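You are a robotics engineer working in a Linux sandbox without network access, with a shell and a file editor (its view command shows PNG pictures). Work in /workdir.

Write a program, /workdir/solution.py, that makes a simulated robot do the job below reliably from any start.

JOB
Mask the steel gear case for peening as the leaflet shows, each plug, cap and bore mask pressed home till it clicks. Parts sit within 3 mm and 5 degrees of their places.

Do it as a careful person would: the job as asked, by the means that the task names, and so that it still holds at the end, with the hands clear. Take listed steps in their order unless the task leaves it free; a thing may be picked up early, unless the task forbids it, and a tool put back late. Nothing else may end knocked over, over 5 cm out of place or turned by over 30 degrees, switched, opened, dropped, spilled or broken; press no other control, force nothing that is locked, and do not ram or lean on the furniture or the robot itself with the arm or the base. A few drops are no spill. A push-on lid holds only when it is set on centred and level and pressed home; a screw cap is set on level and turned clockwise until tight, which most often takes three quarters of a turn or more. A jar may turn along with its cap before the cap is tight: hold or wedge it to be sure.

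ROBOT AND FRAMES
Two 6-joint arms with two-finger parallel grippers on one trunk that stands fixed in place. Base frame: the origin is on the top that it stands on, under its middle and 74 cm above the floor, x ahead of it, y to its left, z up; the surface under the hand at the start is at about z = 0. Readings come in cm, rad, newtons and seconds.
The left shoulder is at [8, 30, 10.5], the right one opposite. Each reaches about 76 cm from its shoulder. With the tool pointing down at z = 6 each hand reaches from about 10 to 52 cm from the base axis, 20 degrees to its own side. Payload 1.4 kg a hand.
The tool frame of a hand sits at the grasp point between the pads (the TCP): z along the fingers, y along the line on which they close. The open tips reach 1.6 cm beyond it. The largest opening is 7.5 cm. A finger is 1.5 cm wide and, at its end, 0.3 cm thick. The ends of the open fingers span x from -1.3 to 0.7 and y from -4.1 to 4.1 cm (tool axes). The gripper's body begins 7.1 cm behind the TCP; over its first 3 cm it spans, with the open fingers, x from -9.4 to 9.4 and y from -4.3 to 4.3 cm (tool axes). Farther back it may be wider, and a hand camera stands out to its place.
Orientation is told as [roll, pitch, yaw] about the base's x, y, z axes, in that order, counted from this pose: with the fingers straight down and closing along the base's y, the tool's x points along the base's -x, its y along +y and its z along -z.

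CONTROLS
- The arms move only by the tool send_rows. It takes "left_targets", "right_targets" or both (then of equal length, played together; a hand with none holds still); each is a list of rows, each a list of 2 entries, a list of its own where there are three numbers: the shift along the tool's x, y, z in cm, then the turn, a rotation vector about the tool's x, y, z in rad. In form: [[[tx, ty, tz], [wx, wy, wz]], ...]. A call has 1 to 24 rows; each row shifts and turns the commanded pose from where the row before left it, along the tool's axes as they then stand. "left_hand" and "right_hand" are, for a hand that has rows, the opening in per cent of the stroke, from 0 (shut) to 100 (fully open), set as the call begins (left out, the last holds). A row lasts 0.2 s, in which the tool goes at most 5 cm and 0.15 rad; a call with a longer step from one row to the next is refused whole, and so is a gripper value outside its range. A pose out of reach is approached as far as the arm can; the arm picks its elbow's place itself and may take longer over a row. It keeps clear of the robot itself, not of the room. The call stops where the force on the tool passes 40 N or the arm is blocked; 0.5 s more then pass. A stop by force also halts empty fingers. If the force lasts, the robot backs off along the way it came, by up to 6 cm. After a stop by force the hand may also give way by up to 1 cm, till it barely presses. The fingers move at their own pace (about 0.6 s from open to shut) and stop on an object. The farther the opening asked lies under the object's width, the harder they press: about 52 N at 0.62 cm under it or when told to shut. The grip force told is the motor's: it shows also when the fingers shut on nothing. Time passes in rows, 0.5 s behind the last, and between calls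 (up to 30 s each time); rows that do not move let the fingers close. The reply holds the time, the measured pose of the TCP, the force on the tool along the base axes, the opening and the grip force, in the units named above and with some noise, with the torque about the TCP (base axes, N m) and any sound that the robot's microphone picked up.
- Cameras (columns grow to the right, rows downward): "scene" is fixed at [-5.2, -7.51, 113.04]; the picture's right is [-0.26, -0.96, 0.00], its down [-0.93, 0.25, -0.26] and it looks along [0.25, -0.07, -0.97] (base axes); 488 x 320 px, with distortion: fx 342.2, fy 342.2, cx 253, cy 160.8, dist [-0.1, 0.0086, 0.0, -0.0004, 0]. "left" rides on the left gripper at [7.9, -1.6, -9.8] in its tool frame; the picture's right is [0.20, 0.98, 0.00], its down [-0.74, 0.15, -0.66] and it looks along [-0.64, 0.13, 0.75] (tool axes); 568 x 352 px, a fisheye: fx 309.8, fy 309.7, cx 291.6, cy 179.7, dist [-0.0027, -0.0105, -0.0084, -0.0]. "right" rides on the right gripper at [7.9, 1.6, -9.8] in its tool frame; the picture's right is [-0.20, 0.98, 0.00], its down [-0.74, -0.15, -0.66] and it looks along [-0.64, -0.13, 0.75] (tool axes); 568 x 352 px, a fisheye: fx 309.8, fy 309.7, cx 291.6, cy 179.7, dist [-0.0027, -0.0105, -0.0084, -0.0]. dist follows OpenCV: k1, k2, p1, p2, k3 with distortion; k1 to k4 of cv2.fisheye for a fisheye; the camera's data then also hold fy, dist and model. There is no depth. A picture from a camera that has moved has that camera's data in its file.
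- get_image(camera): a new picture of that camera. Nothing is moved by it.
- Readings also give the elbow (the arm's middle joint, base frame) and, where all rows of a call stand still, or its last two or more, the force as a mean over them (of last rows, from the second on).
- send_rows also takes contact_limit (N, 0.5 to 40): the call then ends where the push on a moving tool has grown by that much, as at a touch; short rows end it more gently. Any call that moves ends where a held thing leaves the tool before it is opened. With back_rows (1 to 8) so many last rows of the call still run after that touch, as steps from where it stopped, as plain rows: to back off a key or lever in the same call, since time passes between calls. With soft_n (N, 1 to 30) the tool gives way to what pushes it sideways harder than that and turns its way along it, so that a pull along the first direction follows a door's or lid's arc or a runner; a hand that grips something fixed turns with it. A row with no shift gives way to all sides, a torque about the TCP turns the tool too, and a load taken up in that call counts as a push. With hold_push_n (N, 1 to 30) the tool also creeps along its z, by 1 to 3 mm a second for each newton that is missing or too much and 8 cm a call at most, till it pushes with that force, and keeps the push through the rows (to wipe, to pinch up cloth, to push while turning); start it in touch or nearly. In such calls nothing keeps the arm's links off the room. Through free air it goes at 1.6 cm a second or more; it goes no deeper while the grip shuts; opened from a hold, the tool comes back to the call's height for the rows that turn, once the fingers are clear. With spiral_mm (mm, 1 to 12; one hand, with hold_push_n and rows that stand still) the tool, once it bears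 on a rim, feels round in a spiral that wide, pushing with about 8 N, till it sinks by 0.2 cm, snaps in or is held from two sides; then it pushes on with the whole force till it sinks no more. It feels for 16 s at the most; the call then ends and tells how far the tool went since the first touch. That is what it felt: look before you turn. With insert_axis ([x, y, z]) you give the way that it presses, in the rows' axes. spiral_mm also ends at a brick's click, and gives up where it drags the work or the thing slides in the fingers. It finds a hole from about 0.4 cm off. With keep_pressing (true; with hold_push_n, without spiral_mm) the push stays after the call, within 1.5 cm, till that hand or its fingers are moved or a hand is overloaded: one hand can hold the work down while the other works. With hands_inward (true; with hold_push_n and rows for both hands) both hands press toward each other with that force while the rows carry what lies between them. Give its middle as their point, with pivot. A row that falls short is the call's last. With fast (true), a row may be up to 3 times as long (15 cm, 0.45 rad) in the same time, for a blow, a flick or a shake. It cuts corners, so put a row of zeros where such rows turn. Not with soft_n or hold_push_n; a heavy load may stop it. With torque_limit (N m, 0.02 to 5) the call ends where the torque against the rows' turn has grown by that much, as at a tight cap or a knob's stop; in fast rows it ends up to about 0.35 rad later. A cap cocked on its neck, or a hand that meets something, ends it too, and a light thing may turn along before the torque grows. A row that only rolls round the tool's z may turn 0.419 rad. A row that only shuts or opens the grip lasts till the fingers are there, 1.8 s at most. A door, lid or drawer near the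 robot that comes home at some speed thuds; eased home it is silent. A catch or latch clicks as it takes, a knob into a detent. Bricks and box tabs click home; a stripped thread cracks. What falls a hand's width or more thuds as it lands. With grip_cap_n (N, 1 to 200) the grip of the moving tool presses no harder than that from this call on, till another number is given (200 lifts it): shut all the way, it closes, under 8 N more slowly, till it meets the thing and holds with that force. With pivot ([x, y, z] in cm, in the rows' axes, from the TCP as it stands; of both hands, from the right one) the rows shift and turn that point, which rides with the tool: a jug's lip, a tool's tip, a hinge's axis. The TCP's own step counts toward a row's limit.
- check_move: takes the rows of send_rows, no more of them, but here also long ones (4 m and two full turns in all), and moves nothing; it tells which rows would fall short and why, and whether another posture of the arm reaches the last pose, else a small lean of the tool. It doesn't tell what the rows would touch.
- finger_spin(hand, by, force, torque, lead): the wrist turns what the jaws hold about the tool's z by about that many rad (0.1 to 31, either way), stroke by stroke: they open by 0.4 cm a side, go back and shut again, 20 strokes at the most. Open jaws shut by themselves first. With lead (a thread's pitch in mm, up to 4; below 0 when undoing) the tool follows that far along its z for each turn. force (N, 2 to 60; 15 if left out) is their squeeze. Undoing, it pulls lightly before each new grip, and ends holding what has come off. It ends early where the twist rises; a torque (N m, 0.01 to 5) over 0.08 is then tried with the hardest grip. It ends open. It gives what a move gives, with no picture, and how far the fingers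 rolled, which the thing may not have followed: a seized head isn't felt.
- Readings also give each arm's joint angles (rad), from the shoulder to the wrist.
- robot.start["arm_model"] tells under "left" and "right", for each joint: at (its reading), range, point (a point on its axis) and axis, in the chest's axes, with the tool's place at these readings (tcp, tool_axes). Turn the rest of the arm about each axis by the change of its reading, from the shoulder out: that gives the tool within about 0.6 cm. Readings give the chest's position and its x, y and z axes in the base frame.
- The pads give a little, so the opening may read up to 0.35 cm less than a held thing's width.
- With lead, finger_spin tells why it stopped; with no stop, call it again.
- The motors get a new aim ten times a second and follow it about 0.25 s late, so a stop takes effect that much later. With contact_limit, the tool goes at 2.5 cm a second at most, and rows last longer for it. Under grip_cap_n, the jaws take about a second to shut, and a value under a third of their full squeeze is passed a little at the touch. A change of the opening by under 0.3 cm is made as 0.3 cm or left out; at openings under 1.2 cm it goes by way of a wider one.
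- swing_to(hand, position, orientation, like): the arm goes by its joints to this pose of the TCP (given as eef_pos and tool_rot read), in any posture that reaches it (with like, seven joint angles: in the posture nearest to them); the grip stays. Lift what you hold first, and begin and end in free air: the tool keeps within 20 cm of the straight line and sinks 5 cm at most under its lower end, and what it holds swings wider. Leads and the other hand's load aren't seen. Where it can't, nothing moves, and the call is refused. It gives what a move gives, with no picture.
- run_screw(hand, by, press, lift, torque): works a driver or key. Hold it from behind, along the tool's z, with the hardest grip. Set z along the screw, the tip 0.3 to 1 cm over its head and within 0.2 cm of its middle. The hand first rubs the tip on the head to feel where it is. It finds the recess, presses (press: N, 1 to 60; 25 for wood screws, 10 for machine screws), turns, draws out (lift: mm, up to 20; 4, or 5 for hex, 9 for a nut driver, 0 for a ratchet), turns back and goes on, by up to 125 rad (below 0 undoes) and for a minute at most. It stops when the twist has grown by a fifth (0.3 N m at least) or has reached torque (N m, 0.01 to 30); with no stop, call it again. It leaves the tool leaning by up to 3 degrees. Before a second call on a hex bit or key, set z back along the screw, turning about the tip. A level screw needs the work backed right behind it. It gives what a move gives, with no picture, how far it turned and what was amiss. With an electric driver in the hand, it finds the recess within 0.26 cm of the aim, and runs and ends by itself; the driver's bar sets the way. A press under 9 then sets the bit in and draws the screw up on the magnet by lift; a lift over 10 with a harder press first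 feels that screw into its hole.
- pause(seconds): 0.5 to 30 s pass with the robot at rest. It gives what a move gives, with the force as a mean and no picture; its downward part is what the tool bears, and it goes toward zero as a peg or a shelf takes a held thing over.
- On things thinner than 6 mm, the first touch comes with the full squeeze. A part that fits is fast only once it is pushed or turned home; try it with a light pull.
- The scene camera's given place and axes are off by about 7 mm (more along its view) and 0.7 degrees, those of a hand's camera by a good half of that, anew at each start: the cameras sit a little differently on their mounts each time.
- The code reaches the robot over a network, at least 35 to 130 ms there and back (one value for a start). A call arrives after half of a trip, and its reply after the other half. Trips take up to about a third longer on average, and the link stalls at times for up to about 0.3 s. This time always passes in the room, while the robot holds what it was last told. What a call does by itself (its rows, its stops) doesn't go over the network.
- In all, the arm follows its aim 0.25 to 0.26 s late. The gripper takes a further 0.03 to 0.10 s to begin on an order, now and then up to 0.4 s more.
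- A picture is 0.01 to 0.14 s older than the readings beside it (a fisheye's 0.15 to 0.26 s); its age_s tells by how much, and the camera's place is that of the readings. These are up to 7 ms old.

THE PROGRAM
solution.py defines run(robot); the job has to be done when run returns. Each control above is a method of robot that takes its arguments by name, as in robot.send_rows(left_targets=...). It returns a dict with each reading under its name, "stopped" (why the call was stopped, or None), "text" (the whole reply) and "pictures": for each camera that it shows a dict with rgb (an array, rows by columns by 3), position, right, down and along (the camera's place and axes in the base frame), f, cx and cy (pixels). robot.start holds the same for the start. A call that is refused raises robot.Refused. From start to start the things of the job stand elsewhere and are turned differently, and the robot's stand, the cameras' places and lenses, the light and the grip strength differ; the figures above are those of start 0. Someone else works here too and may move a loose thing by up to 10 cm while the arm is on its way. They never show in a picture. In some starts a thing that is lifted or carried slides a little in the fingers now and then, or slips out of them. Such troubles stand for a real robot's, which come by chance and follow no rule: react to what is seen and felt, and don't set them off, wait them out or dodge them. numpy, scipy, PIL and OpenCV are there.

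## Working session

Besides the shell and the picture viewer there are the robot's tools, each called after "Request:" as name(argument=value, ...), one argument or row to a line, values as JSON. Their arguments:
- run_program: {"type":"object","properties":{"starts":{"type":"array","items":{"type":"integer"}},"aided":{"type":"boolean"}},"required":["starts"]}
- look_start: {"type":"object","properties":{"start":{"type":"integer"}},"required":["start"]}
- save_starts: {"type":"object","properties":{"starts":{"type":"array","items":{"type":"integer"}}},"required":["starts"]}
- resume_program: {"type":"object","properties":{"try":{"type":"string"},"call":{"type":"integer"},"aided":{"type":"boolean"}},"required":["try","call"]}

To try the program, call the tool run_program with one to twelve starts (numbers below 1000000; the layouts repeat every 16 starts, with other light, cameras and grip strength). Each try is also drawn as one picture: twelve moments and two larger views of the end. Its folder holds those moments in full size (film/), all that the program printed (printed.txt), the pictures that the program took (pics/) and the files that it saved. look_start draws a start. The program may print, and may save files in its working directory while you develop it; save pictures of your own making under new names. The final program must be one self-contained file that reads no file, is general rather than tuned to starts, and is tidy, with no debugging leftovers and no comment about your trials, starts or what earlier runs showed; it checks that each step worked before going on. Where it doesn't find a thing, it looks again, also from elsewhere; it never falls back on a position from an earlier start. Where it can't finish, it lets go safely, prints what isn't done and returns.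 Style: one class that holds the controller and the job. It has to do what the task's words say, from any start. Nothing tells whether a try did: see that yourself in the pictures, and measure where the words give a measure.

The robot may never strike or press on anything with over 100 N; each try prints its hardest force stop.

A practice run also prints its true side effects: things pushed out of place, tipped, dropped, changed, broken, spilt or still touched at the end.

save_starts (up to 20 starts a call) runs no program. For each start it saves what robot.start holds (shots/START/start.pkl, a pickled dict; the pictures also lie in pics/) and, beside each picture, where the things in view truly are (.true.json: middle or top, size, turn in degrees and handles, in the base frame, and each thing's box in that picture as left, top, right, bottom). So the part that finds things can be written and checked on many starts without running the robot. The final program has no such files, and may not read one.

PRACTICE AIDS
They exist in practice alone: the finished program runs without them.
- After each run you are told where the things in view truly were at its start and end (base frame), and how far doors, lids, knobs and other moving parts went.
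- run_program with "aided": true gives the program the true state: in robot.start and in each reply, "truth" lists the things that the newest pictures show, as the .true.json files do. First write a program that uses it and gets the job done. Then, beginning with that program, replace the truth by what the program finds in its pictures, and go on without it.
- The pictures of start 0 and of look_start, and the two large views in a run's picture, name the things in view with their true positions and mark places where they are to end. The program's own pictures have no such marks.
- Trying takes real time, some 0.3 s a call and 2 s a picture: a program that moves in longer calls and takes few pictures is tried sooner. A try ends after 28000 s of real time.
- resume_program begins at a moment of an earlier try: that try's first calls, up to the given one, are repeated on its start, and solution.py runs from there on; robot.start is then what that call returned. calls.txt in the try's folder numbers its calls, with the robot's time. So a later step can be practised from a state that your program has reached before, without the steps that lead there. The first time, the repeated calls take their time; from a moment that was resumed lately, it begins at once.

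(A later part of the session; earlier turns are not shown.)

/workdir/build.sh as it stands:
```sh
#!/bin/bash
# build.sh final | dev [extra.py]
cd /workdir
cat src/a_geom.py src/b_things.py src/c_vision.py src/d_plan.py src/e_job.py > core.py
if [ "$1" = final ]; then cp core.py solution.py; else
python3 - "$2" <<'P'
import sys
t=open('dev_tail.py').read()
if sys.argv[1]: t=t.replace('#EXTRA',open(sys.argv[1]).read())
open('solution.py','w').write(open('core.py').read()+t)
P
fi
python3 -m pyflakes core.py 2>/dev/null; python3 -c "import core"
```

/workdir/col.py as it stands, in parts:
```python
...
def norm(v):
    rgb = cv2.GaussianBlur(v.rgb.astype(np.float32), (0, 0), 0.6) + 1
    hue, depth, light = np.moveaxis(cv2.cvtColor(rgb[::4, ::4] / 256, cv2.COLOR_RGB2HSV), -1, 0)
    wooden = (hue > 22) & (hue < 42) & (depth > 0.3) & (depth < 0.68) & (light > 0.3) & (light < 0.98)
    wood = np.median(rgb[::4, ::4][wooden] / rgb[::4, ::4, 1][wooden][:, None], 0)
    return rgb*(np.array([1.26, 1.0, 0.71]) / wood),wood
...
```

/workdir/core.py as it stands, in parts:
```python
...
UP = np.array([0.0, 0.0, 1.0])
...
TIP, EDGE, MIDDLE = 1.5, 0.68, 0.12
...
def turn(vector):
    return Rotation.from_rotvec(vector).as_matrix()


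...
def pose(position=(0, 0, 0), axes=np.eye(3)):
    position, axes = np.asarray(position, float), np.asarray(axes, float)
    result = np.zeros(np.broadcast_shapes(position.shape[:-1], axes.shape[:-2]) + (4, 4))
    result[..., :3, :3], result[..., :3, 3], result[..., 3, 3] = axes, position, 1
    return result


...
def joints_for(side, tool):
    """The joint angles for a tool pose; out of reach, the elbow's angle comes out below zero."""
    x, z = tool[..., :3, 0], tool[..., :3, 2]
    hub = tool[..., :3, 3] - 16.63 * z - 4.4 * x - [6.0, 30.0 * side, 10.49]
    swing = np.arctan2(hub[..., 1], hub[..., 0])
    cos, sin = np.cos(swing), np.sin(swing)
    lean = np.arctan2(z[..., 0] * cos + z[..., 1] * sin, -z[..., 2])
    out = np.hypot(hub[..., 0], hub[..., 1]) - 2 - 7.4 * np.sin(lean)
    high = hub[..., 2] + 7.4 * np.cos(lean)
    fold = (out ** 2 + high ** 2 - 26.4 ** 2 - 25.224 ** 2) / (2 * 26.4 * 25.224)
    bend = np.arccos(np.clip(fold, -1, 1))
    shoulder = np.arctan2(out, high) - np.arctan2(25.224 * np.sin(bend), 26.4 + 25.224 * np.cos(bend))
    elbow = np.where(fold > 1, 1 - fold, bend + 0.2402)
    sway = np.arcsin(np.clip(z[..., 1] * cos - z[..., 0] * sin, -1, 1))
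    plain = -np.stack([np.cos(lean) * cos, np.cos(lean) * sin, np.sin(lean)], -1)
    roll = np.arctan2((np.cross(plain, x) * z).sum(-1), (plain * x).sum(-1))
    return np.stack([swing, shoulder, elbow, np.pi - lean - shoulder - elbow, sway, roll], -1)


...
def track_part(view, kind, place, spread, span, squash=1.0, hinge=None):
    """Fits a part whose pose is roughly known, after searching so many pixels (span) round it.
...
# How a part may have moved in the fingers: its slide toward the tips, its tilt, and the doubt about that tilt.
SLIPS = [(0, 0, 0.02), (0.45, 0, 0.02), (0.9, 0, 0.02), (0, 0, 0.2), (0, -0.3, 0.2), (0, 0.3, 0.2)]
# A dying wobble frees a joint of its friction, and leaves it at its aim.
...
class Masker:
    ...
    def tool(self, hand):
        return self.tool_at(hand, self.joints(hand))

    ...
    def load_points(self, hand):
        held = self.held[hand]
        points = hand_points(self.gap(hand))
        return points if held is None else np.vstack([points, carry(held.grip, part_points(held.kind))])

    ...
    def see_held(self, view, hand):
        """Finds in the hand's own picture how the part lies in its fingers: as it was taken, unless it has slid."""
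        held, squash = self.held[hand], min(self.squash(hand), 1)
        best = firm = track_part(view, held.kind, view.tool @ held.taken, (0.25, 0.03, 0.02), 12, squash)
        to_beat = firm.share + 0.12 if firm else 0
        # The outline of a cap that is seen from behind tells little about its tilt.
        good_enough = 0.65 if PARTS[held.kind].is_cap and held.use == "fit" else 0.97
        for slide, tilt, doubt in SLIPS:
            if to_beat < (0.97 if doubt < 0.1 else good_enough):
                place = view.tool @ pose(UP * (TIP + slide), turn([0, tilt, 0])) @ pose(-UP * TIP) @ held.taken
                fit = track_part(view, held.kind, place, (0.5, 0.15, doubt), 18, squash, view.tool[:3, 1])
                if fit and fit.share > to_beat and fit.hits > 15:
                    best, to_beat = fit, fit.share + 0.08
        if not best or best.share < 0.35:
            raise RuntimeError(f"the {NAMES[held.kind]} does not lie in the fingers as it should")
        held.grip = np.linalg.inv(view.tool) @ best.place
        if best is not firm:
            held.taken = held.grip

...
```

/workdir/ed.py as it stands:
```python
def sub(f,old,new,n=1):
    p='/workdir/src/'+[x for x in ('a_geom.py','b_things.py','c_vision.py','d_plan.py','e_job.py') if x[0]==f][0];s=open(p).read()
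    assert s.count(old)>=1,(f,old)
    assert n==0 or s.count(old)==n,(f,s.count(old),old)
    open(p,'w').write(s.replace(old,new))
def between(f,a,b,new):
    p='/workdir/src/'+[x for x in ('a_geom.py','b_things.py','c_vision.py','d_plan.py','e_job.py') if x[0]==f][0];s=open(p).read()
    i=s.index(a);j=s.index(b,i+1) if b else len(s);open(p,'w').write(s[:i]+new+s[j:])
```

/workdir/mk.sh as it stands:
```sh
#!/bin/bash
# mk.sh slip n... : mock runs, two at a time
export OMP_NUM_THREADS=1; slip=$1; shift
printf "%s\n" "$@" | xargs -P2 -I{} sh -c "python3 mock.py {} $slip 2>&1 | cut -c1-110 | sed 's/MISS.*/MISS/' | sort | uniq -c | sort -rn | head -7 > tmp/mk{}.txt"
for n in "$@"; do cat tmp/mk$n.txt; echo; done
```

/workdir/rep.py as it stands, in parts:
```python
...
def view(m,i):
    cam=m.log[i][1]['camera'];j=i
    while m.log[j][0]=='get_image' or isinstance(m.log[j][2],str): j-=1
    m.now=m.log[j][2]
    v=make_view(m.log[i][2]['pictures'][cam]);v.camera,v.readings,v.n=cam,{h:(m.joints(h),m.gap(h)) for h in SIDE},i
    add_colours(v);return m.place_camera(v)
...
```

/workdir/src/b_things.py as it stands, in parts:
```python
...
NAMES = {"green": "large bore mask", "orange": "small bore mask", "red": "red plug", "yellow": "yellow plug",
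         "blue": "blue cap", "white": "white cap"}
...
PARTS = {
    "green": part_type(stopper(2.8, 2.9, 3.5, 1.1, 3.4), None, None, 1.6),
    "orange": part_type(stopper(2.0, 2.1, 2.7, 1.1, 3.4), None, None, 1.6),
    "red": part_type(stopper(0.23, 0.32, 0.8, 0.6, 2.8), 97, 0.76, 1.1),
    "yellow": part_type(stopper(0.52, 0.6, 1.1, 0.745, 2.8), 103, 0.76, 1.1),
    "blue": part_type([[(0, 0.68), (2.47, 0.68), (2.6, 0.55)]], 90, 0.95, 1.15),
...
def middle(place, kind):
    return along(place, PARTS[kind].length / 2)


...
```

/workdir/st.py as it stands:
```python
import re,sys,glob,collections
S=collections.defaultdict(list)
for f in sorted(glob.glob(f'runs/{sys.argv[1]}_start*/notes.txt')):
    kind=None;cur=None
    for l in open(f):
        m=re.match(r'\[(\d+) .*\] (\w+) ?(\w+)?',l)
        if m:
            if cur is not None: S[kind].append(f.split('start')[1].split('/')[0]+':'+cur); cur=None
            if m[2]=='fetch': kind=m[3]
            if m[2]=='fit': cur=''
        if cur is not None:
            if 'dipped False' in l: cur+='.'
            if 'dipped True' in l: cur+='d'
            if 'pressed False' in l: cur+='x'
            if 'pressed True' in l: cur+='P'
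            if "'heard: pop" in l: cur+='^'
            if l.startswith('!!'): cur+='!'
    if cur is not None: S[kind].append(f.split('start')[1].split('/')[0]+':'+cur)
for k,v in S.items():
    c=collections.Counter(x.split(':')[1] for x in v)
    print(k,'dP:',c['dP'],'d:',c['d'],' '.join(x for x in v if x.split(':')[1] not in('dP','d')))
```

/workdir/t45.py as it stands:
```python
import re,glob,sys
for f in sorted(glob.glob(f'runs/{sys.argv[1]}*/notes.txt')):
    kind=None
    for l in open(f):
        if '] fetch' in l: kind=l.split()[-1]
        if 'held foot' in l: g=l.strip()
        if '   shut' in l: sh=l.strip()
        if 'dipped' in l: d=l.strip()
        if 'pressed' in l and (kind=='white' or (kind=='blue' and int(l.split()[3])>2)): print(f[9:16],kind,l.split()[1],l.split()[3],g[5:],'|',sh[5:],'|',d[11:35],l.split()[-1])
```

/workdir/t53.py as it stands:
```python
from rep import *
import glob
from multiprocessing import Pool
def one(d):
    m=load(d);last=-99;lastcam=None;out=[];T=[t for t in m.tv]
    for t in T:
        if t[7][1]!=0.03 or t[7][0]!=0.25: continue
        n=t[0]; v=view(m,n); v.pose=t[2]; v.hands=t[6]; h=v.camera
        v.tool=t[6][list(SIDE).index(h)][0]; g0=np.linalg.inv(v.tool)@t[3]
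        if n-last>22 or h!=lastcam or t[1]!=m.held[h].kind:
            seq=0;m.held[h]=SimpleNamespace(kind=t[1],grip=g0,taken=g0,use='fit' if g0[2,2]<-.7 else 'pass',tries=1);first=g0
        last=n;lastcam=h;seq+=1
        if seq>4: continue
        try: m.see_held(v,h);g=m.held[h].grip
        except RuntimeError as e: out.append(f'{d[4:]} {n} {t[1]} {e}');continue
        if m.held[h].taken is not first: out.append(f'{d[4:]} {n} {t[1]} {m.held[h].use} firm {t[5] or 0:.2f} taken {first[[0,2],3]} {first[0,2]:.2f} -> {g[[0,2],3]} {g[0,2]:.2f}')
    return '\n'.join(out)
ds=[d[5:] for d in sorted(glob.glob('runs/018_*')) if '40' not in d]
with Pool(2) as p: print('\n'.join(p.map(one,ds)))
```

```bash
cd /workdir && cat > e8.py <<'E'
from ed import *
between('e','        to_beat = firm.share + 0.12','        if not best or best.share < 0.35','''        to_beat = firm.share + 0.12 if firm else 0
        # The outline of a cap that is seen from behind tells little about its tilt.
        good_enough = 0.65 if PARTS[kind].is_cap and held.use == "fit" else 0.97
        for slide, tilt, doubt in SLIPS:
            place = view.tool @ pose(UP * (TIP + slide), turn([0, tilt, 0])) @ pose(-UP * TIP) @ held.taken
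            if to_beat >= (good_enough if doubt > 0.1 else 0.97):
                break
            fit = track_part(view, kind, place, (0.5, 0.15, doubt), 5 if slide else 20, squash, view.tool[:3, 1])
            if (fit and fit.share > to_beat and fit.hits > 15
                    and (not slide or np.linalg.norm(middle(fit.place, kind) - middle(place, kind)) < 0.27)):
                best, to_beat = fit, fit.share + 0.08
''')
sub('e','''        held, squash = self.held[hand], min(self.squash(hand), 1)
        best = firm = track_part(view, held.kind, view.tool''','''        held = self.held[hand]
        kind, squash = held.kind, min(self.squash(hand), 1)
        best = firm = track_part(view, kind, view.tool''')
sub('e','''raise RuntimeError(f"the {NAMES[held.kind]} does not lie''','''raise RuntimeError(f"the {NAMES[kind]} does not lie''')
sub('e','(0.45, 0, 0.02), (0.9, 0, 0.02),','(0.4, 0, 0.02), (0.8, 0, 0.02),')
E
python3 e8.py; ./build.sh dev; OMP_NUM_THREADS=1 python3 t53.py | awk '{k=$1 $3 $8 $9; if (k!=p) print; p=k}'; grep -n -B22 -A3 'refused' tmp/m8/notes.txt | cut -c1-170 | head -60; sed -n '/fetch green/,/fit /p' tmp/m8/notes.txt | cut -c1-170 | head -20
```

```text
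start33 868 yellow pass firm 0.69 taken [-0.07  0.79] 1.00 -> [0.06 0.56] 1.00
start33 1053 yellow pass firm 0.80 taken [-0.14  0.99] 1.00 -> [-0.05  0.83] 1.00
start33 1147 yellow pass firm 0.71 taken [0.01 0.83] 1.00 -> [0.03 0.51] 1.00
start33 1165 yellow fit firm 0.62 taken [0.39 3.04] -0.21 -> [0.28 3.26] -0.22
start33 1357 blue fit firm 0.84 taken [0.52 2.86] -0.22 -> [0.38 3.13] -0.23
start35 93 green fit firm 0.72 taken [0.57 3.63] -0.20 -> [0.33 3.77] -0.19
start35 129 orange fit firm 0.71 taken [0.62 3.11] -0.21 -> [0.39 3.31] -0.19
start35 610 red fit firm 0.73 taken [0.58 2.94] -0.22 -> [0.48 3.1 ] -0.21
start35 816 yellow fit firm 0.72 taken [0.46 2.96] -0.21 -> [0.39 3.11] -0.20
start35 1034 yellow pass firm 0.78 taken [0.   0.82] 1.00 -> [0.16 0.62] 1.00
start35 1050 yellow fit firm 0.77 taken [0.48 3.03] -0.21 -> [0.38 3.09] -0.19
start35 1466 white fit firm 0.42 taken [0.44 2.52] -0.22 -> [0.33 2.45] -0.22
start35 1507 white fit firm 0.42 taken [0.23 1.97] -0.20 -> [0.15 2.15] -0.20
start36 740 red fit firm 0.55 taken [0.95 2.8 ] -0.25 -> [1.1  3.42] -0.22
start36 822 yellow fit firm 0.70 taken [0.72 2.98] -0.23 -> [0.38 3.03] -0.18
start36 1063 yellow fit firm 0.51 taken [0.48 2.66] -0.22 -> [0.4  3.27] -0.21
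start36 1407 white fit firm 0.84 taken [0.22 1.97] -0.21 -> [0.11 2.1 ] -0.20
start36 1463 white fit firm 0.65 taken [0.21 2.25] -0.21 -> [0.15 2.48] -0.21
start37 100 green fit firm 0.50 taken [0.79 3.03] -0.35 -> [0.54 3.29] -0.33
start37 713 yellow fit firm 0.72 taken [0.37 2.91] -0.21 -> [0.2  3.09] -0.21
start37 796 yellow fit firm 0.78 taken [0.52 2.81] -0.22 -> [0.46 2.99] -0.23
start37 1128 blue pass firm 0.80 taken [-0.27  1.03] 1.00 -> [0.13 0.95] 1.00
start37 1143 blue fit firm 0.74 taken [0.45 2.82] -0.23 -> [0.3  3.08] -0.21
start37 1326 white fit firm 0.70 taken [0.14 1.82] -0.20 -> [-0.    1.88] -0.20
start39 124 green fit firm 0.75 taken [0.66 3.01] -0.24 -> [0.51 3.22] -0.19
start39 1311 blue pass firm 0.80 taken [-0.27  0.97] 1.00 -> [-0.4   1.03] 1.00
start41 123 green fit firm 0.75 taken [0.73 3.25] -0.23 -> [0.58 3.46] -0.17
start41 590 red the red plug does not lie in the fingers as it should
start41 647 red fit firm 0.41 taken [0.45 2.83] -0.22 -> [-0.    2.91] 0.10
start41 790 yellow pass firm 0.75 taken [-0.01  0.73] 1.00 -> [0.11 0.6 ] 1.00
start41 1026 yellow fit firm 0.71 taken [0.62 3.05] -0.22 -> [0.3  3.16] -0.22
start41 1204 blue fit firm 0.67 taken [0.42 2.85] -0.21 -> [0.23 3.22] -0.21
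start41 1475 white fit firm 0.40 taken [0.16 1.77] -0.21 -> [0.07 2.03] -0.20
start44 384 red fit firm 0.84 taken [0.54 2.86] -0.22 -> [0.49 2.91] -0.16
start44 532 red fit firm 0.69 taken [0.33 2.94] -0.21 -> [0.25 3.3 ] -0.21
start44 701 yellow fit firm 0.83 taken [0.4  2.92] -0.21 -> [0.29 3.05] -0.17
start44 809 yellow fit firm 0.85 taken [0.46 2.9 ] -0.22 -> [0.31 2.97] -0.18
start44 1078 blue fit firm 0.89 taken [0.53 2.95] -0.22 -> [0.14 2.95] -0.20
start44 1223 blue fit firm 0.76 taken [0.5  2.82] -0.23 -> [0.32 3.2 ] -0.22
start44 1553 white fit firm 0.48 taken [0.22 1.87] -0.20 -> [0.34 2.81] -0.20
start44 1754 white pass firm 0.65 taken [0.07 1.04] 1.00 -> [0.47 1.15] 0.96
start44 1854 white fit firm 0.81 taken [0.15 1.99] -0.21 -> [0.61 2.03] -0.21
7-   case 20 right share 0.97 hits 536 off [-0.   -0.01  0.   -0.04  0.03 -0.01]
8-   case 26 left None
9-   case 29 left share 0.90 hits 536 off [ 1.4   0.32 -3.56  2.65  0.18 -1.1 ]
10-   case 32 left share 0.93 hits 805 off [ 0.23  0.03 -0.13  0.02 -0.22  0.16]
11-   case 35 left share 0.94 hits 788 off [ 0.    0.02 -0.02  0.03 -0.01  0.02]
12-   case 38 left share 0.92 hits 618 off [ 0.   -0.02 -0.   -0.07  0.01  0.02]
13-   case 41 left share 0.90 hits 509 off [ 0.01  0.02 -0.    0.03 -0.04 -0.03]
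14-[44 t=34 real=6] sweep
15-errors left [-1.13 -3.06 -1.32  1.4  -0.98 -1.76  0.35  0.13  1.15  1.62] [-0.08 -0.32  0.01] [-0.28 -0.24  0.49] [-0.02  0.  ] [-0.06 -0.78]
16-errors right [-1.68 -0.03  0.08  1.05  1.27 -1.13  0.42  0.17  1.18  1.57] [0.01 0.2  0.74] [ 0.22 -0.03  0.02] [0.02 0.01] [-0.02 -0.81]
17-case [ 32.47 -24.98   0.  ] [('blue', [40.0, 17.0], 0.99), ('blue', [44.0, -18.0], 1.0), ('blue', [32.0, -59.0], 0.99), ('blue', [26.0, -61.0], 0.98), ('green', [22.0,
18-[74 t=56 real=7] fetch green
19-[74 t=56 real=7] examine ('green', array([21.89, 22.2 ,  1.2 ]))
20-   track 80 green 0.15 share 1.00 hits 110 sq 1.00 moved [-0.01 -0.01  0.06] turn 1 mid [21.77 22.33  1.76] tilt 1
21-   track 80 green 0.1 share 1.00 hits 110 sq 1.00 moved [-0.    0.    0.07] turn 0 mid [21.77 22.34  1.77] tilt 0
22-[80 t=61 real=7] pick ('green', array([21.77, 22.34,  1.77]))
23-   plan right fit 3.5 z [ 0.12  0.34 -0.93] asks 2 foot [ 1.01 -0.01  3.11] axis [-0.36  0.   -0.93]
24-   track 89 green 0.15 share 1.00 hits 102 sq 1.00 moved [-0.01 -0.06 -0.05] turn 0 mid [21.76 22.28  1.71] tilt 0
25-   track 89 green 0.1 share 1.00 hits 102 sq 1.00 moved [-0.01 -0.02  0.02] turn 0 mid [21.76 22.27  1.72] tilt 0
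26-   plan right fit 3.5 z [ 0.12  0.34 -0.93] asks 2 foot [1.01 0.   3.11] axis [-0.36 -0.   -0.93]
27-   settle 0 [-0.01 -0.03  0.  ]
28-   shut right 2.0874354672197106 0 [1.02 0.   3.11]
29:   refused send_rows long row [0.5962954842581674, -0.2589365255742688, -7.235254787469917] [9.825471769624142e-05, 0.0012788588979438396, -3.84222052552408e-05]
30-[95 t=72 real=8] back_off
31-[99 t=78 real=8] fit right
32-   case 102 right share 0.92 hits 488 off [-0.01 -0.   -0.    0.02 -0.02  0.  ]
[74 t=56 real=7] fetch green
[74 t=56 real=7] examine ('green', array([21.89, 22.2 ,  1.2 ]))
   track 80 green 0.15 share 1.00 hits 110 sq 1.00 moved [-0.01 -0.01  0.06] turn 1 mid [21.77 22.33  1.76] tilt 1
   track 80 green 0.1 share 1.00 hits 110 sq 1.00 moved [-0.    0.    0.07] turn 0 mid [21.77 22.34  1.77] tilt 0
[80 t=61 real=7] pick ('green', array([21.77, 22.34,  1.77]))
   plan right fit 3.5 z [ 0.12  0.34 -0.93] asks 2 foot [ 1.01 -0.01  3.11] axis [-0.36  0.   -0.93]
```

```bash
cd /workdir && cat > e8.py <<'E'
from ed import *
sub('a','''"""The joint angles for a tool pose; out of reach, the elbow's angle comes out below zero."""''','''"""The joint angles for a tool pose; out of reach, those of the arm as it stretches toward it."""''')
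sub('a','np.clip(fold, -1, 1))','np.clip(fold, -1, 0.98))')
sub('a','elbow = np.where(fold > 1, 1 - fold, bend + 0.2402)','elbow = bend + 0.2402')
E
python3 e8.py; ./build.sh dev; awk 'length>120' core.py; timeout 570 ./mk.sh 0.0 8 6 14 4 10 11
```

```text
      1 The case is masked.
      1 8 seated 18 t 1223 calls 1017 pics 152 real 40

      1 The case is masked.
      1 6 seated 18 t 1276 calls 1061 pics 155 real 41

      1 The case is masked.
      1 14 seated 18 t 1306 calls 1091 pics 158 real 44

      1 The case is masked.
      1 4 seated 18 t 1204 calls 1004 pics 151 real 40

      1 The case is masked.
      1 10 seated 18 t 1118 calls 925 pics 150 real 38

      1 The case is masked.
      1 11 seated 18 t 1163 calls 943 pics 146 real 38
```

Request:
run_program(
  starts=[56,52,49,46,38,34,57,47],
)

```text
start 56: the program ran to its end; ended at 1942 s after 1500 calls; force stops 0; side effects: none; picture: runs/019_start56/film.png
truly, at the start (base frame, cm): large bore mask middle [21.8, 22.3, 1.7], turned -90.0 degrees; small bore mask middle [41.2, -67.5, 1.7], turned -122.0 degrees; red masking plug middle [42.5, 9.7, 0.7], turned 86.0 degrees; red masking plug middle [27.7, 10.1, 0.7], turned 145.0 degrees; red masking plug middle [43.3, -5.7, 0.7], turned -102.0 degrees; red masking plug middle [15.4, -45.2, 0.7], turned -158.0 degrees; red masking plug middle [40.7, -48.7, 0.7], turned 167.0 degrees; red masking plug middle [21.6, -43.8, 0.7], turned 87.0 degrees; yellow masking plug middle [45.2, -9.9, 1.0], turned -1.0 degrees; yellow masking plug middle [15.9, -30.1, 1.0], turned 113.0 degrees; yellow masking plug middle [48.3, -54.8, 1.0], turned -23.0 degrees; yellow masking plug middle [20.6, -38.5, 1.0], turned 157.0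 degrees; blue masking cap middle [40.0, 16.9, 0.7], turned -60.0 degrees; blue masking cap middle [44.2, -18.3, 0.7], turned -3.0 degrees; blue masking cap middle [31.6, -59.6, 0.7], turned -179.0 degrees; blue masking cap middle [25.8, -61.1, 0.7], turned 78.0 degrees
truly, at the end (base frame, cm): large bore mask middle [32.5, -21.5, 3.8], turned -157.0 degrees; small bore mask middle [32.5, -31.4, 3.8], turned -71.0 degrees; red masking plug middle [38.9, -32.6, 3.4], turned 104.0 degrees; red masking plug middle [26.1, -28.2, 3.4], turned 105.0 degrees; red masking plug middle [26.1, -32.6, 3.4], turned 72.0 degrees; red masking plug middle [38.9, -23.8, 3.4], turned 35.0 degrees; red masking plug middle [26.1, -19.4, 3.4], turned 79.0 degrees; red masking plug middle [38.9, -19.4, 3.4], turned 14.0 degrees; yellow masking plug middle [34.6, -14.4, 3.4], turned 75.0 degrees; yellow masking plug middle [26.1, -23.8, 3.4], turned 105.0 degrees; yellow masking plug middle [30.4, -37.6, 3.4], turned 74.0 degrees; yellow masking plug middle [38.9, -28.2, 3.4], turned 75.0 degrees; blue masking cap middle [38.9, -37.0, 4.3], turned 86.0 degrees; blue masking cap middle [38.9, -15.0, 4.3], turned 37.0 degrees; blue masking cap middle [26.1, -15.0, 4.3], turned 48.0 degrees; blue masking cap middle [26.1, -37.0, 4.3], turned 113.0 degrees
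Trouble: the fingers do not get down to a blue cap.
The case is masked.

start 52: the program ran to its end; ended at 1823 s after 1395 calls; force stops 0; side effects: none; picture: runs/019_start52/film.png
truly, at the start (base frame, cm): large bore mask middle [46.0, 20.8, 1.7], turned -26.0 degrees; small bore mask middle [20.0, -62.5, 1.7], turned 13.0 degrees; red masking plug middle [18.0, -18.6, 0.7], turned 140.0 degrees; red masking plug middle [45.7, -3.3, 0.7], turned 38.0 degrees; red masking plug middle [31.1, 24.8, 0.7], turned 162.0 degrees; red masking plug middle [45.1, -49.0, 0.7], turned -134.0 degrees; red masking plug middle [46.4, -27.6, 0.7], turned -16.0 degrees; red masking plug middle [25.2, -33.6, 0.7], turned -121.0 degrees; yellow masking plug middle [17.7, 10.2, 1.0], turned 32.0 degrees; yellow masking plug middle [16.6, 28.2, 1.0], turned 62.0 degrees; yellow masking plug middle [46.4, -15.5, 1.0], turned 52.0 degrees; yellow masking plug middle [17.0, -55.1, 1.0], turned -76.0 degrees; blue masking cap middle [42.9, 9.9, 0.7], turned -8.0 degrees; blue masking cap middle [37.7, 14.8, 2.3], turned 142.0 degrees; blue masking cap middle [21.8, -29.1, 0.7], turned -162.0 degrees; blue masking cap middle [19.6, -25.1, 0.7], turned 19.0 degrees
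truly, at the end (base frame, cm): large bore mask middle [32.5, -11.5, 3.8], turned -145.0 degrees; small bore mask middle [32.5, -21.4, 3.8], turned 172.0 degrees; red masking plug middle [38.9, -9.4, 3.4], turned 46.0 degrees; red masking plug middle [38.9, -22.6, 3.4], turned 118.0 degrees; red masking plug middle [26.1, -18.2, 3.4], turned 75.0 degrees; red masking plug middle [26.1, -9.4, 3.4], turned 166.0 degrees; red masking plug middle [26.1, -22.6, 3.4], turned 76.0 degrees; yellow masking plug middle [30.4, -27.6, 3.4], turned 74.0 degrees; yellow masking plug middle [26.1, -13.8, 3.4], turned 75.0 degrees; yellow masking plug middle [38.9, -18.2, 3.4], turned 124.0 degrees; yellow masking plug middle [34.6, -4.4, 3.4], turned -165.0 degrees; blue masking cap middle [38.9, -27.0, 4.3], turned -27.0 degrees; blue masking cap middle [38.9, -5.0, 4.3], turned 103.0 degrees; blue masking cap middle [26.1, -27.0, 4.3], turned -67.0 degrees; blue masking cap middle [26.1, -5.0, 4.3], turned -132.0 degrees; white masking cap middle [30.4, -4.4, 3.9], turned 44.0 degrees
The case is masked.

start 49: the program ran to its end; ended at 1557 s after 1322 calls; force stops 0; side effects: none; picture: runs/019_start49/film.png
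truly, at the start (base frame, cm): large bore mask middle [29.9, 33.4, 1.7], turned -5.0 degrees; small bore mask middle [32.3, -64.1, 1.7], turned -175.0 degrees; red masking plug middle [21.6, 3.5, 0.7], turned 122.0 degrees; red masking plug middle [45.1, -9.6, 0.7], turned 163.0 degrees; red masking plug middle [7.9, 9.8, 0.7], turned -12.0 degrees; red masking plug middle [10.9, -41.9, 0.7], turned -175.0 degrees; red masking plug middle [16.4, -34.6, 0.7], turned -34.0 degrees; red masking plug middle [25.8, -54.5, 0.7], turned 150.0 degrees; yellow masking plug middle [47.2, -14.4, 1.0], turned 39.0 degrees; yellow masking plug middle [47.6, -0.8, 1.0], turned 51.0 degrees; yellow masking plug middle [16.4, -12.0, 1.0], turned -141.0 degrees; yellow masking plug middle [43.8, -47.9, 1.0], turned -122.0 degrees; blue masking cap middle [37.7, 23.7, 0.7], turned -155.0 degrees; blue masking cap middle [39.1, 27.7, 0.7], turned 15.0 degrees; blue masking cap middle [33.7, -50.5, 0.7], turned -179.0 degrees; blue masking cap middle [19.5, -24.5, 0.7], turned 68.0 degrees
truly, at the end (base frame, cm): large bore mask middle [32.5, -11.5, 3.8], turned -144.0 degrees; small bore mask middle [32.5, -21.4, 3.8], turned -45.0 degrees; red masking plug middle [26.1, -18.2, 3.4], turned 74.0 degrees; red masking plug middle [38.9, -9.4, 3.4], turned 45.0 degrees; red masking plug middle [38.9, -13.8, 3.4], turned 148.0 degrees; red masking plug middle [38.9, -22.6, 3.4], turned 128.0 degrees; red masking plug middle [26.1, -9.4, 3.4], turned 161.0 degrees; red masking plug middle [26.1, -22.6, 3.4], turned 76.0 degrees; yellow masking plug middle [30.4, -27.6, 3.4], turned 75.0 degrees; yellow masking plug middle [26.1, -13.8, 3.4], turned 75.0 degrees; yellow masking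 plug middle [38.9, -18.2, 3.4], turned 75.0 degrees; yellow masking plug middle [34.6, -4.4, 3.4], turned -165.0 degrees; blue masking cap middle [38.9, -27.0, 4.3], turned -115.0 degrees; blue masking cap middle [26.1, -27.0, 4.3], turned 69.0 degrees; blue masking cap middle [38.9, -5.0, 4.3], turned -158.0 degrees; blue masking cap middle [26.1, -5.0, 4.3], turned -178.0 degrees
Trouble: the right camera does not make out the red plug in the other hand.
Trouble: the fingers do not get down to a yellow plug.
Trouble: the blue cap slipped out of the left hand.
Trouble: the left arm did not get through: stopped (left hand): the held thing left the tool; the commanded pose is now the measured one.
The case is masked.

start 46: the program ran to its end; ended at 1774 s after 1426 calls; force stops 0; side effects: none; picture: runs/019_start46/film.png
truly, at the start (base frame, cm): large bore mask middle [45.2, 15.4, 1.7], turned 111.0 degrees; small bore mask middle [32.3, -64.8, 1.7], turned 89.0 degrees; red masking plug middle [10.7, 14.1, 0.7], turned 140.0 degrees; red masking plug middle [18.0, 8.8, 0.7], turned 130.0 degrees; red masking plug middle [10.9, -15.3, 0.7], turned -19.0 degrees; red masking plug middle [43.6, -49.3, 0.7], turned -178.0 degrees; red masking plug middle [22.6, -62.3, 0.7], turned 101.0 degrees; red masking plug middle [30.3, -57.1, 0.7], turned 144.0 degrees; yellow masking plug middle [32.4, -9.4, 1.0], turned -155.0 degrees; yellow masking plug middle [42.4, -5.0, 1.0], turned 144.0 degrees; yellow masking plug middle [43.6, -74.0, 1.0], turned -37.0 degrees; blue masking cap middle [37.2, 8.0, 0.7], turned 119.0 degrees; blue masking cap middle [20.6, -22.5, 0.7], turned 11.0 degrees; blue masking cap middle [39.3, -65.6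, 0.7], turned 87.0 degrees; blue masking cap middle [24.8, -71.6, 0.7], turned 145.0 degrees; white masking cap middle [43.0, 2.8, 0.7], turned -50.0 degrees
truly, at the end (base frame, cm): large bore mask middle [32.5, -21.5, 3.8], turned 166.0 degrees; small bore mask middle [32.5, -31.4, 3.8], turned -122.0 degrees; red masking plug middle [26.1, -32.6, 3.4], turned 75.0 degrees; red masking plug middle [38.9, -23.8, 3.4], turned -14.0 degrees; red masking plug middle [38.9, -32.6, 3.4], turned -65.0 degrees; red masking plug middle [38.9, -19.4, 3.4], turned 176.0 degrees; red masking plug middle [26.1, -19.4, 3.4], turned -75.0 degrees; red masking plug middle [26.1, -28.2, 3.4], turned 75.0 degrees; yellow masking plug middle [38.9, -28.2, 3.4], turned 96.0 degrees; yellow masking plug middle [26.1, -23.8, 3.4], turned 74.0 degrees; yellow masking plug middle [30.4, -37.6, 3.4], turned 75.0 degrees; yellow masking plug middle [34.6, -14.4, 3.4], turned 75.0 degrees; blue masking cap middle [26.1, -37.0, 4.3], turned 66.0 degrees; blue masking cap middle [38.9, -15.0, 4.3], turned -157.0 degrees; blue masking cap middle [26.1, -15.0, 4.3], turned 111.0 degrees; blue masking cap middle [38.9, -37.0, 4.3], turned 152.0 degrees
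The case is masked.

start 38: the program ran to its end; ended at 2225 s after 1562 calls; force stops 2, the hardest at 42 N; side effects: none; picture: runs/019_start38/film.png
truly, at the start (base frame, cm): large bore mask middle [45.9, -5.0, 1.7], turned -51.0 degrees; small bore mask middle [22.8, -67.0, 1.7], turned -125.0 degrees; red masking plug middle [27.6, 12.0, 0.7], turned 154.0 degrees; red masking plug middle [6.6, -6.0, 0.7], turned 115.0 degrees; red masking plug middle [34.8, 12.8, 0.7], turned 19.0 degrees; red masking plug middle [37.4, -52.5, 0.7], turned 39.0 degrees; red masking plug middle [15.7, -47.5, 0.7], turned -134.0 degrees; red masking plug middle [40.8, -42.9, 0.7], turned -48.0 degrees; yellow masking plug middle [8.1, -0.3, 1.0], turned -45.0 degrees; yellow masking plug middle [18.0, 21.1, 1.0], turned -74.0 degrees; yellow masking plug middle [11.8, -21.8, 1.0], turned -31.0 degrees; yellow masking plug middle [43.6, -62.5, 1.0], turned -31.0 degrees; blue masking cap middle [23.0, -9.3, 0.6], turned -144.0 degrees; blue masking cap middle [15.3, -16.3, 0.7], turned 112.0 degrees; blue masking cap middle [38.5, -47.6, 0.7], turned 124.0 degrees; blue masking cap middle [16.3, -59.6, 0.7], turned -62.0 degrees
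truly, at the end (base frame, cm): large bore mask middle [27.5, -21.5, 3.8], turned -42.0 degrees; small bore mask middle [27.5, -31.4, 3.8], turned 35.0 degrees; red masking plug middle [21.1, -28.2, 3.4], turned 122.0 degrees; red masking plug middle [21.1, -19.4, 3.4], turned 78.0 degrees; red masking plug middle [33.9, -32.6, 3.4], turned 136.0 degrees; red masking plug middle [21.1, -32.6, 3.4], turned 103.0 degrees; red masking plug middle [33.9, -23.8, 3.4], turned -29.0 degrees; red masking plug middle [33.9, -19.4, 3.4], turned -5.0 degrees; yellow masking plug middle [25.4, -37.6, 3.4], turned 106.0 degrees; yellow masking plug middle [29.6, -14.4, 3.4], turned -102.0 degrees; yellow masking plug middle [21.1, -23.8, 3.4], turned 15.0 degrees; yellow masking plug middle [33.9, -28.2, 3.4], turned 124.0 degrees; blue masking cap middle [33.9, -15.0, 4.3], turned -50.0 degrees; blue masking cap middle [21.1, -37.0, 4.3], turned 70.0 degrees; blue masking cap middle [33.9, -37.0, 4.3], turned 106.0 degrees; white masking cap middle [25.4, -14.4, 3.9], turned 68.0 degrees
The case is masked.

start 34: the program ran to its end; ended at 1842 s after 1398 calls; force stops 0; side effects: none; picture: runs/019_start34/film.png
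truly, at the start (base frame, cm): large bore mask middle [19.1, 16.9, 1.7], turned -131.0 degrees; small bore mask middle [31.0, -64.5, 1.7], turned 90.0 degrees; red masking plug middle [44.5, -25.8, 0.7], turned -24.0 degrees; red masking plug middle [31.7, 14.9, 0.7], turned 140.0 degrees; red masking plug middle [52.8, -61.2, 0.7], turned -61.0 degrees; red masking plug middle [21.3, -52.3, 0.7], turned -122.0 degrees; yellow masking plug middle [36.1, -7.8, 1.0], turned -131.0 degrees; yellow masking plug middle [11.1, -4.2, 1.0], turned 71.0 degrees; yellow masking plug middle [33.2, -71.6, 1.0], turned 61.0 degrees; yellow masking plug middle [43.6, -66.8, 1.0], turned -49.0 degrees; blue masking cap middle [41.8, 6.1, 0.7], turned 79.0 degrees; blue masking cap middle [42.1, -9.1, 0.7], turned 133.0 degrees; blue masking cap middle [43.8, -47.0, 0.7], turned -65.0 degrees; blue masking cap middle [29.9, -45.0, 1.4], turned 74.0 degrees; white masking cap middle [40.7, 11.9, 0.9], turned -22.0 degrees; steel gear case middle [32.5, -26.0, 2.5], turned -90.0 degrees
truly, at the end (base frame, cm): large bore mask middle [32.5, -21.5, 3.8], turned 148.0 degrees; small bore mask middle [32.5, -31.4, 3.8], turned -140.0 degrees; red masking plug middle [26.1, -32.6, 3.4], turned 73.0 degrees; red masking plug middle [26.1, -28.2, 3.4], turned 77.0 degrees; red masking plug middle [38.9, -19.4, 3.4], turned 38.0 degrees; red masking plug middle [26.1, -19.4, 3.4], turned 106.0 degrees; red masking plug middle [38.9, -32.6, 3.4], turned 105.0 degrees; red masking plug middle [38.9, -23.8, 3.4], turned -8.0 degrees; yellow masking plug middle [30.4, -37.6, 3.4], turned 75.0 degrees; yellow masking plug middle [38.9, -28.2, 3.4], turned 62.0 degrees; yellow masking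 plug middle [34.6, -14.4, 3.4], turned 44.0 degrees; yellow masking plug middle [26.1, -23.8, 3.4], turned 75.0 degrees; blue masking cap middle [26.1, -37.0, 4.3], turned 77.0 degrees; blue masking cap middle [38.9, -15.0, 4.3], turned 73.0 degrees; blue masking cap middle [38.9, -37.0, 4.3], turned 107.0 degrees; white masking cap middle [34.6, -37.6, 3.9], turned -49.0 degrees
Trouble: the fingers do not get down to a yellow plug.
The case is masked.

start 57: the program ran to its end; ended at 1702 s after 1409 calls; force stops 2, the hardest at 42 N; side effects: none; picture: runs/019_start57/film.png
truly, at the start (base frame, cm): large bore mask middle [28.4, 25.7, 1.7], turned -70.0 degrees; small bore mask middle [51.8, -59.1, 1.7], turned 174.0 degrees; red masking plug middle [47.5, -14.7, 0.7], turned 152.0 degrees; red masking plug middle [15.3, -27.4, 0.7], turned -120.0 degrees; red masking plug middle [32.8, 12.4, 0.7], turned 19.0 degrees; red masking plug middle [51.1, -49.6, 0.7], turned -154.0 degrees; red masking plug middle [47.8, -39.9, 0.7], turned -120.0 degrees; red masking plug middle [44.3, -56.5, 0.7], turned -116.0 degrees; yellow masking plug middle [11.4, 12.9, 1.0], turned -178.0 degrees; yellow masking plug middle [20.9, 6.6, 1.0], turned -35.0 degrees; yellow masking plug middle [16.5, -45.9, 1.0], turned -63.0 degrees; yellow masking plug middle [44.8, -20.7, 1.0], turned 166.0 degrees; blue masking cap middle [20.4, 0.7, 0.7], turned 91.0 degrees; blue masking cap middle [42.1, 3.1, 0.7], turned -99.0 degrees; blue masking cap middle [43.2, -28.0, 0.7], turned 180.0 degrees; blue masking cap middle [26.1, -42.0, 0.7], turned 140.0 degrees
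truly, at the end (base frame, cm): large bore mask middle [32.5, -21.5, 3.8], turned -150.0 degrees; small bore mask middle [32.5, -31.4, 3.8], turned -157.0 degrees; red masking plug middle [26.1, -32.6, 3.4], turned 73.0 degrees; red masking plug middle [38.9, -19.4, 3.4], turned -13.0 degrees; red masking plug middle [38.9, -32.6, 3.4], turned 116.0 degrees; red masking plug middle [26.1, -19.4, 3.4], turned 74.0 degrees; red masking plug middle [38.9, -23.8, 3.4], turned 7.0 degrees; red masking plug middle [26.1, -28.2, 3.4], turned 74.0 degrees; yellow masking plug middle [30.4, -37.6, 3.4], turned 105.0 degrees; yellow masking plug middle [34.6, -14.4, 3.4], turned 71.0 degrees; yellow masking plug middle [26.1, -23.8, 3.4], turned 105.0 degrees; yellow masking plug middle [38.9, -28.2, 3.4], turned 126.0 degrees; blue masking cap middle [26.1, -15.0, 4.3], turned 113.0 degrees; blue masking cap middle [38.9, -37.0, 4.3], turned 147.0 degrees; blue masking cap middle [26.1, -37.0, 4.3], turned 100.0 degrees; white masking cap middle [30.4, -14.4, 3.9], turned -22.0 degrees
Trouble: lost sight of a blue cap.
The case is masked.

start 47: the program ran to its end; ended at 1890 s after 1431 calls; force stops 1, the hardest at 40 N; side effects: none; picture: runs/019_start47/film.png
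truly, at the start (base frame, cm): large bore mask middle [26.2, 24.1, 1.7], turned -130.0 degrees; small bore mask middle [21.2, -67.1, 1.7], turned 77.0 degrees; red masking plug middle [45.5, -22.6, 0.7], turned -117.0 degrees; red masking plug middle [12.4, -16.2, 0.7], turned -139.0 degrees; red masking plug middle [43.8, -5.0, 0.7], turned 115.0 degrees; red masking plug middle [18.8, -56.9, 0.8], turned 22.0 degrees; red masking plug middle [30.2, -56.4, 0.7], turned -135.0 degrees; yellow masking plug middle [44.4, 7.3, 1.0], turned -20.0 degrees; yellow masking plug middle [8.0, 4.6, 1.0], turned 136.0 degrees; yellow masking plug middle [19.0, -14.4, 1.0], turned 81.0 degrees; yellow masking plug middle [15.6, -34.1, 1.0], turned -141.0 degrees; blue masking cap middle [45.3, 0.9, 0.7], turned -30.0 degrees; blue masking cap middle [19.2, 5.5, 0.7], turned 115.0 degrees; blue masking cap middle [21.7, -43.0, 0.7], turned 18.0 degrees; blue masking cap middle [23.7, -57.2, 0.7], turned 90.0 degrees; white masking cap middle [24.6, 8.4, 0.9], turned 105.0 degrees
truly, at the end (base frame, cm): large bore mask middle [32.5, -16.5, 3.8], turned 81.0 degrees; small bore mask middle [32.5, -26.4, 3.8], turned -124.0 degrees; red masking plug middle [38.9, -14.4, 3.4], turned -154.0 degrees; red masking plug middle [38.9, -18.8, 3.4], turned -164.0 degrees; red masking plug middle [26.1, -14.4, 3.4], turned -74.0 degrees; red masking plug middle [38.9, -27.6, 3.4], turned 136.0 degrees; red masking plug middle [26.1, -23.2, 3.4], turned 76.0 degrees; red masking plug middle [26.1, -27.6, 3.4], turned 77.0 degrees; yellow masking plug middle [34.6, -9.4, 3.4], turned 76.0 degrees; yellow masking plug middle [30.4, -32.6, 3.4], turned -115.0 degrees; yellow masking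 plug middle [38.9, -23.2, 3.4], turned 75.0 degrees; yellow masking plug middle [26.1, -18.8, 3.4], turned 76.0 degrees; blue masking cap middle [26.1, -32.0, 4.3], turned 67.0 degrees; blue masking cap middle [38.9, -32.0, 4.3], turned 100.0 degrees; blue masking cap middle [26.1, -10.0, 4.3], turned 162.0 degrees; blue masking cap middle [38.9, -10.0, 4.3], turned -114.0 degrees
Trouble: no blue cap where one seemed to be.
Trouble: the left arm did not get through: stopped (left hand): the force on the tool passed its limit at 40 N (the readings are from after the stop); the commanded pose is now the measured one.
Trouble: no blue cap where one seemed to be.
The case is masked.
```

```bash
cd /workdir; cp -r src src_v6; python3 st.py 019 | tail -12; python3 t45.py 019 | cut -c1-150; grep -n '!!' runs/019_*/notes.txt | cut -c6-150; grep -n 'passed its limit' runs/019_*/notes.txt | cut -c6-110
```

```text
green dP: 8 d: 0 
orange dP: 8 d: 0 
red dP: 40 d: 7 38:.dxd
yellow dP: 26 d: 4 38:.dP 52:.dP
blue dP: 26 d: 0 34:.dP 34:.dP 38:.dP 52:dx....dP 56:.dP 57:...dP
white dP: 13 d: 1 34:.dP 57:dxdxdP
start34 blue True 3 foot [0.81 0.04 2.96] axis [-0.22  0.   -0.98] | right 1.13 16.1 [0.62 0.   2.83] |  [ 0.22  0.02 -1.25] F [ 1.18
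start34 white True 2 foot [0.14 0.01 2.14] axis [-0.19 -0.   -0.98] | right 1.22 8.7 [0.21 0.   2.03] |  [-0.08 -0.03 -1.19] F [ 1.47
start38 blue True 3 foot [ 0.54 -0.01  2.87] axis [-0.22 -0.   -0.98] | right 1.21 12.4 [0.52 0.   2.85] |  [-0.03  0.03 -1.37] F [ 1.25
start38 white True 1 foot [-0.07 -0.02  2.31] axis [-0.2   0.01 -0.98] | right 1.04 13.4 [0.21 0.   2.18] |  [-0.02  0.02 -1.13] F [ 1.4
start38 white True 2 foot [0.34 0.   2.7 ] axis [-0.21 -0.   -0.98] | right 1.46 11.6 [ 0.43 -0.    2.47] |  [-0.01  0.02 -1.16] F [ 1.39
start46 blue True 3 foot [ 0.29 -0.01  2.77] axis [-0.22  0.   -0.98] | right 1.23 12.4 [ 0.45 -0.    2.87] |  [ 0.11  0.06 -1.41] F [ 1.2
start46 white True 2 foot [ 0.26 -0.03  2.07] axis [-0.2  -0.   -0.98] | right 1.18 7.2 [0.28 0.   2.07] |  [ 0.04  0.01 -1.15] F [ 1.4
start46 white True 2 foot [ 0.28 -0.07  2.93] axis [-0.22  0.   -0.98] | right 1.37 9.8 [0.42 0.   2.41] |  [ 0.03 -0.01 -1.11] F [ 1.37
start47 white True 2 foot [ 0.12 -0.04  2.31] axis [-0.2   0.   -0.98] | right 1.1 9.8 [0.37 0.   2.24] |  [ 0.03 -0.04 -1.09] F [ 1.39
start47 white True 2 foot [ 0.14 -0.01  2.29] axis [-0.36 -0.   -0.93] | right 1.18 7.8 [ 0.26 -0.    2.08] |  [-0.19 -0.02 -1.18] F [ 1.42
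start49 white True 2 foot [ 0.34 -0.01  2.09] axis [-0.21 -0.   -0.98] | right 1.06 11.6 [ 0.35 -0.    2.09] |  [ 0.02  0.01 -1.07] F [ 1.4
start49 white True 2 foot [0.31 0.03 2.  ] axis [-0.22 -0.   -0.98] | left 1.01 14.3 [0.26 0.   1.97] |  [-0.04  0.05 -1.17] F [ 1.4
start52 white True 2 foot [ 0.1  -0.02  2.03] axis [-0.2   0.   -0.98] | right 1.1 9.1 [ 0.02 -0.    1.97] |  [-0.06 -0.04 -1.21] F [ 1.4
start52 white True 2 foot [-0.17  0.01  2.15] axis [-0.2  -0.01 -0.98] | left 1.12 11.7 [0.25 0.   2.01] |  [ 0.05  0.08 -0.99] F [ 1.5
start56 blue True 3 foot [0.52 0.   3.23] axis [-0.22  0.   -0.98] | right 1.15 13.2 [0.46 0.   2.97] |  [-0.1   0.04 -1.3 ] F [ 1.26
start56 white True 2 foot [ 0.31 -0.    1.95] axis [-0.21  0.01 -0.98] | right 1.15 7.9 [0.37 0.   1.97] |  [-0.03  0.02 -1.03] F [ 1.41
start56 white True 2 foot [ 0.09 -0.02  1.91] axis [-0.19  0.   -0.98] | right 1.04 15.1 [0.1  0.   1.92] |  [-0.01 -0.05 -1.11] F [ 1.41
start57 blue True 3 foot [ 0.5  -0.01  2.74] axis [-0.24 -0.   -0.97] | right 1.03 12.8 [0.5  0.   2.78] |  [ 0.01  0.   -1.46] F [ 1.22
start57 white True 2 foot [ 0.   -0.04  1.93] axis [-0.2   0.   -0.98] | right 1.1 9.1 [0.12 0.   1.79] |  [-0.08 -0.05 -1.17] F [ 1.4
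start57 white False 7 foot [ 0.06 -0.02  1.83] axis [-0.2  -0.   -0.98] | right 1.06 12.6 [ 0.18 -0.    1.89] |  [-0.06 -0.03 -1.08] F [ 1.4
start57 white False 6 foot [-0.02 -0.03  1.95] axis [-0.2  -0.01 -0.98] | right 1.06 12.6 [ 0.18 -0.    1.89] |  [-0.11  0.01 -1.19] F [ 1.4
start57 white True 2 foot [-0.02 -0.04  1.96] axis [-0.2  -0.01 -0.98] | right 1.06 12.6 [ 0.18 -0.    1.89] |  [-0.08 -0.03 -1.15] F [ 1.4
019_start34/notes.txt:446:!! the fingers do not get down to a yellow plug
019_start47/notes.txt:749:!! no blue cap where one seemed to be
019_start47/notes.txt:815:!! the left arm did not get through: stopped (left hand): the force on the tool passed its limit at 40 N (the readings 
019_start47/notes.txt:823:!! no blue cap where one seemed to be
019_start49/notes.txt:294:!! the right camera does not make out the red plug in the other hand
019_start49/notes.txt:306:!! the right camera does not make out the red plug in the other hand
019_start49/notes.txt:499:!! the fingers do not get down to a yellow plug
019_start49/notes.txt:758:!! the blue cap slipped out of the left hand
019_start49/notes.txt:763:!! the left arm did not get through: stopped (left hand): the held thing left the tool; the commanded pose is now the m
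019_start56/notes.txt:770:!! the fingers do not get down to a blue cap
019_start56/notes.txt:888:!! the fingers do not get down to a blue cap
019_start57/notes.txt:894:!! lost sight of a blue cap
019_start38/notes.txt:377:   reply 492 send_rows stopped in row 2 (right hand): the force on the tool pas
019_start38/notes.txt:394:   reply 511 send_rows stopped in row 2 (right hand): the force on the tool pas
019_start47/notes.txt:814:   reply 1276 swing_to stopped (left hand): the force on the tool passed its li
019_start47/notes.txt:815:!! the left arm did not get through: stopped (left hand): the force on the tool
019_start57/notes.txt:1030:   reply 1372 send_rows stopped in row 2 (right hand): the force on the tool p
019_start57/notes.txt:1046:   reply 1390 send_rows stopped in row 2 (right hand): the force on the tool p
```

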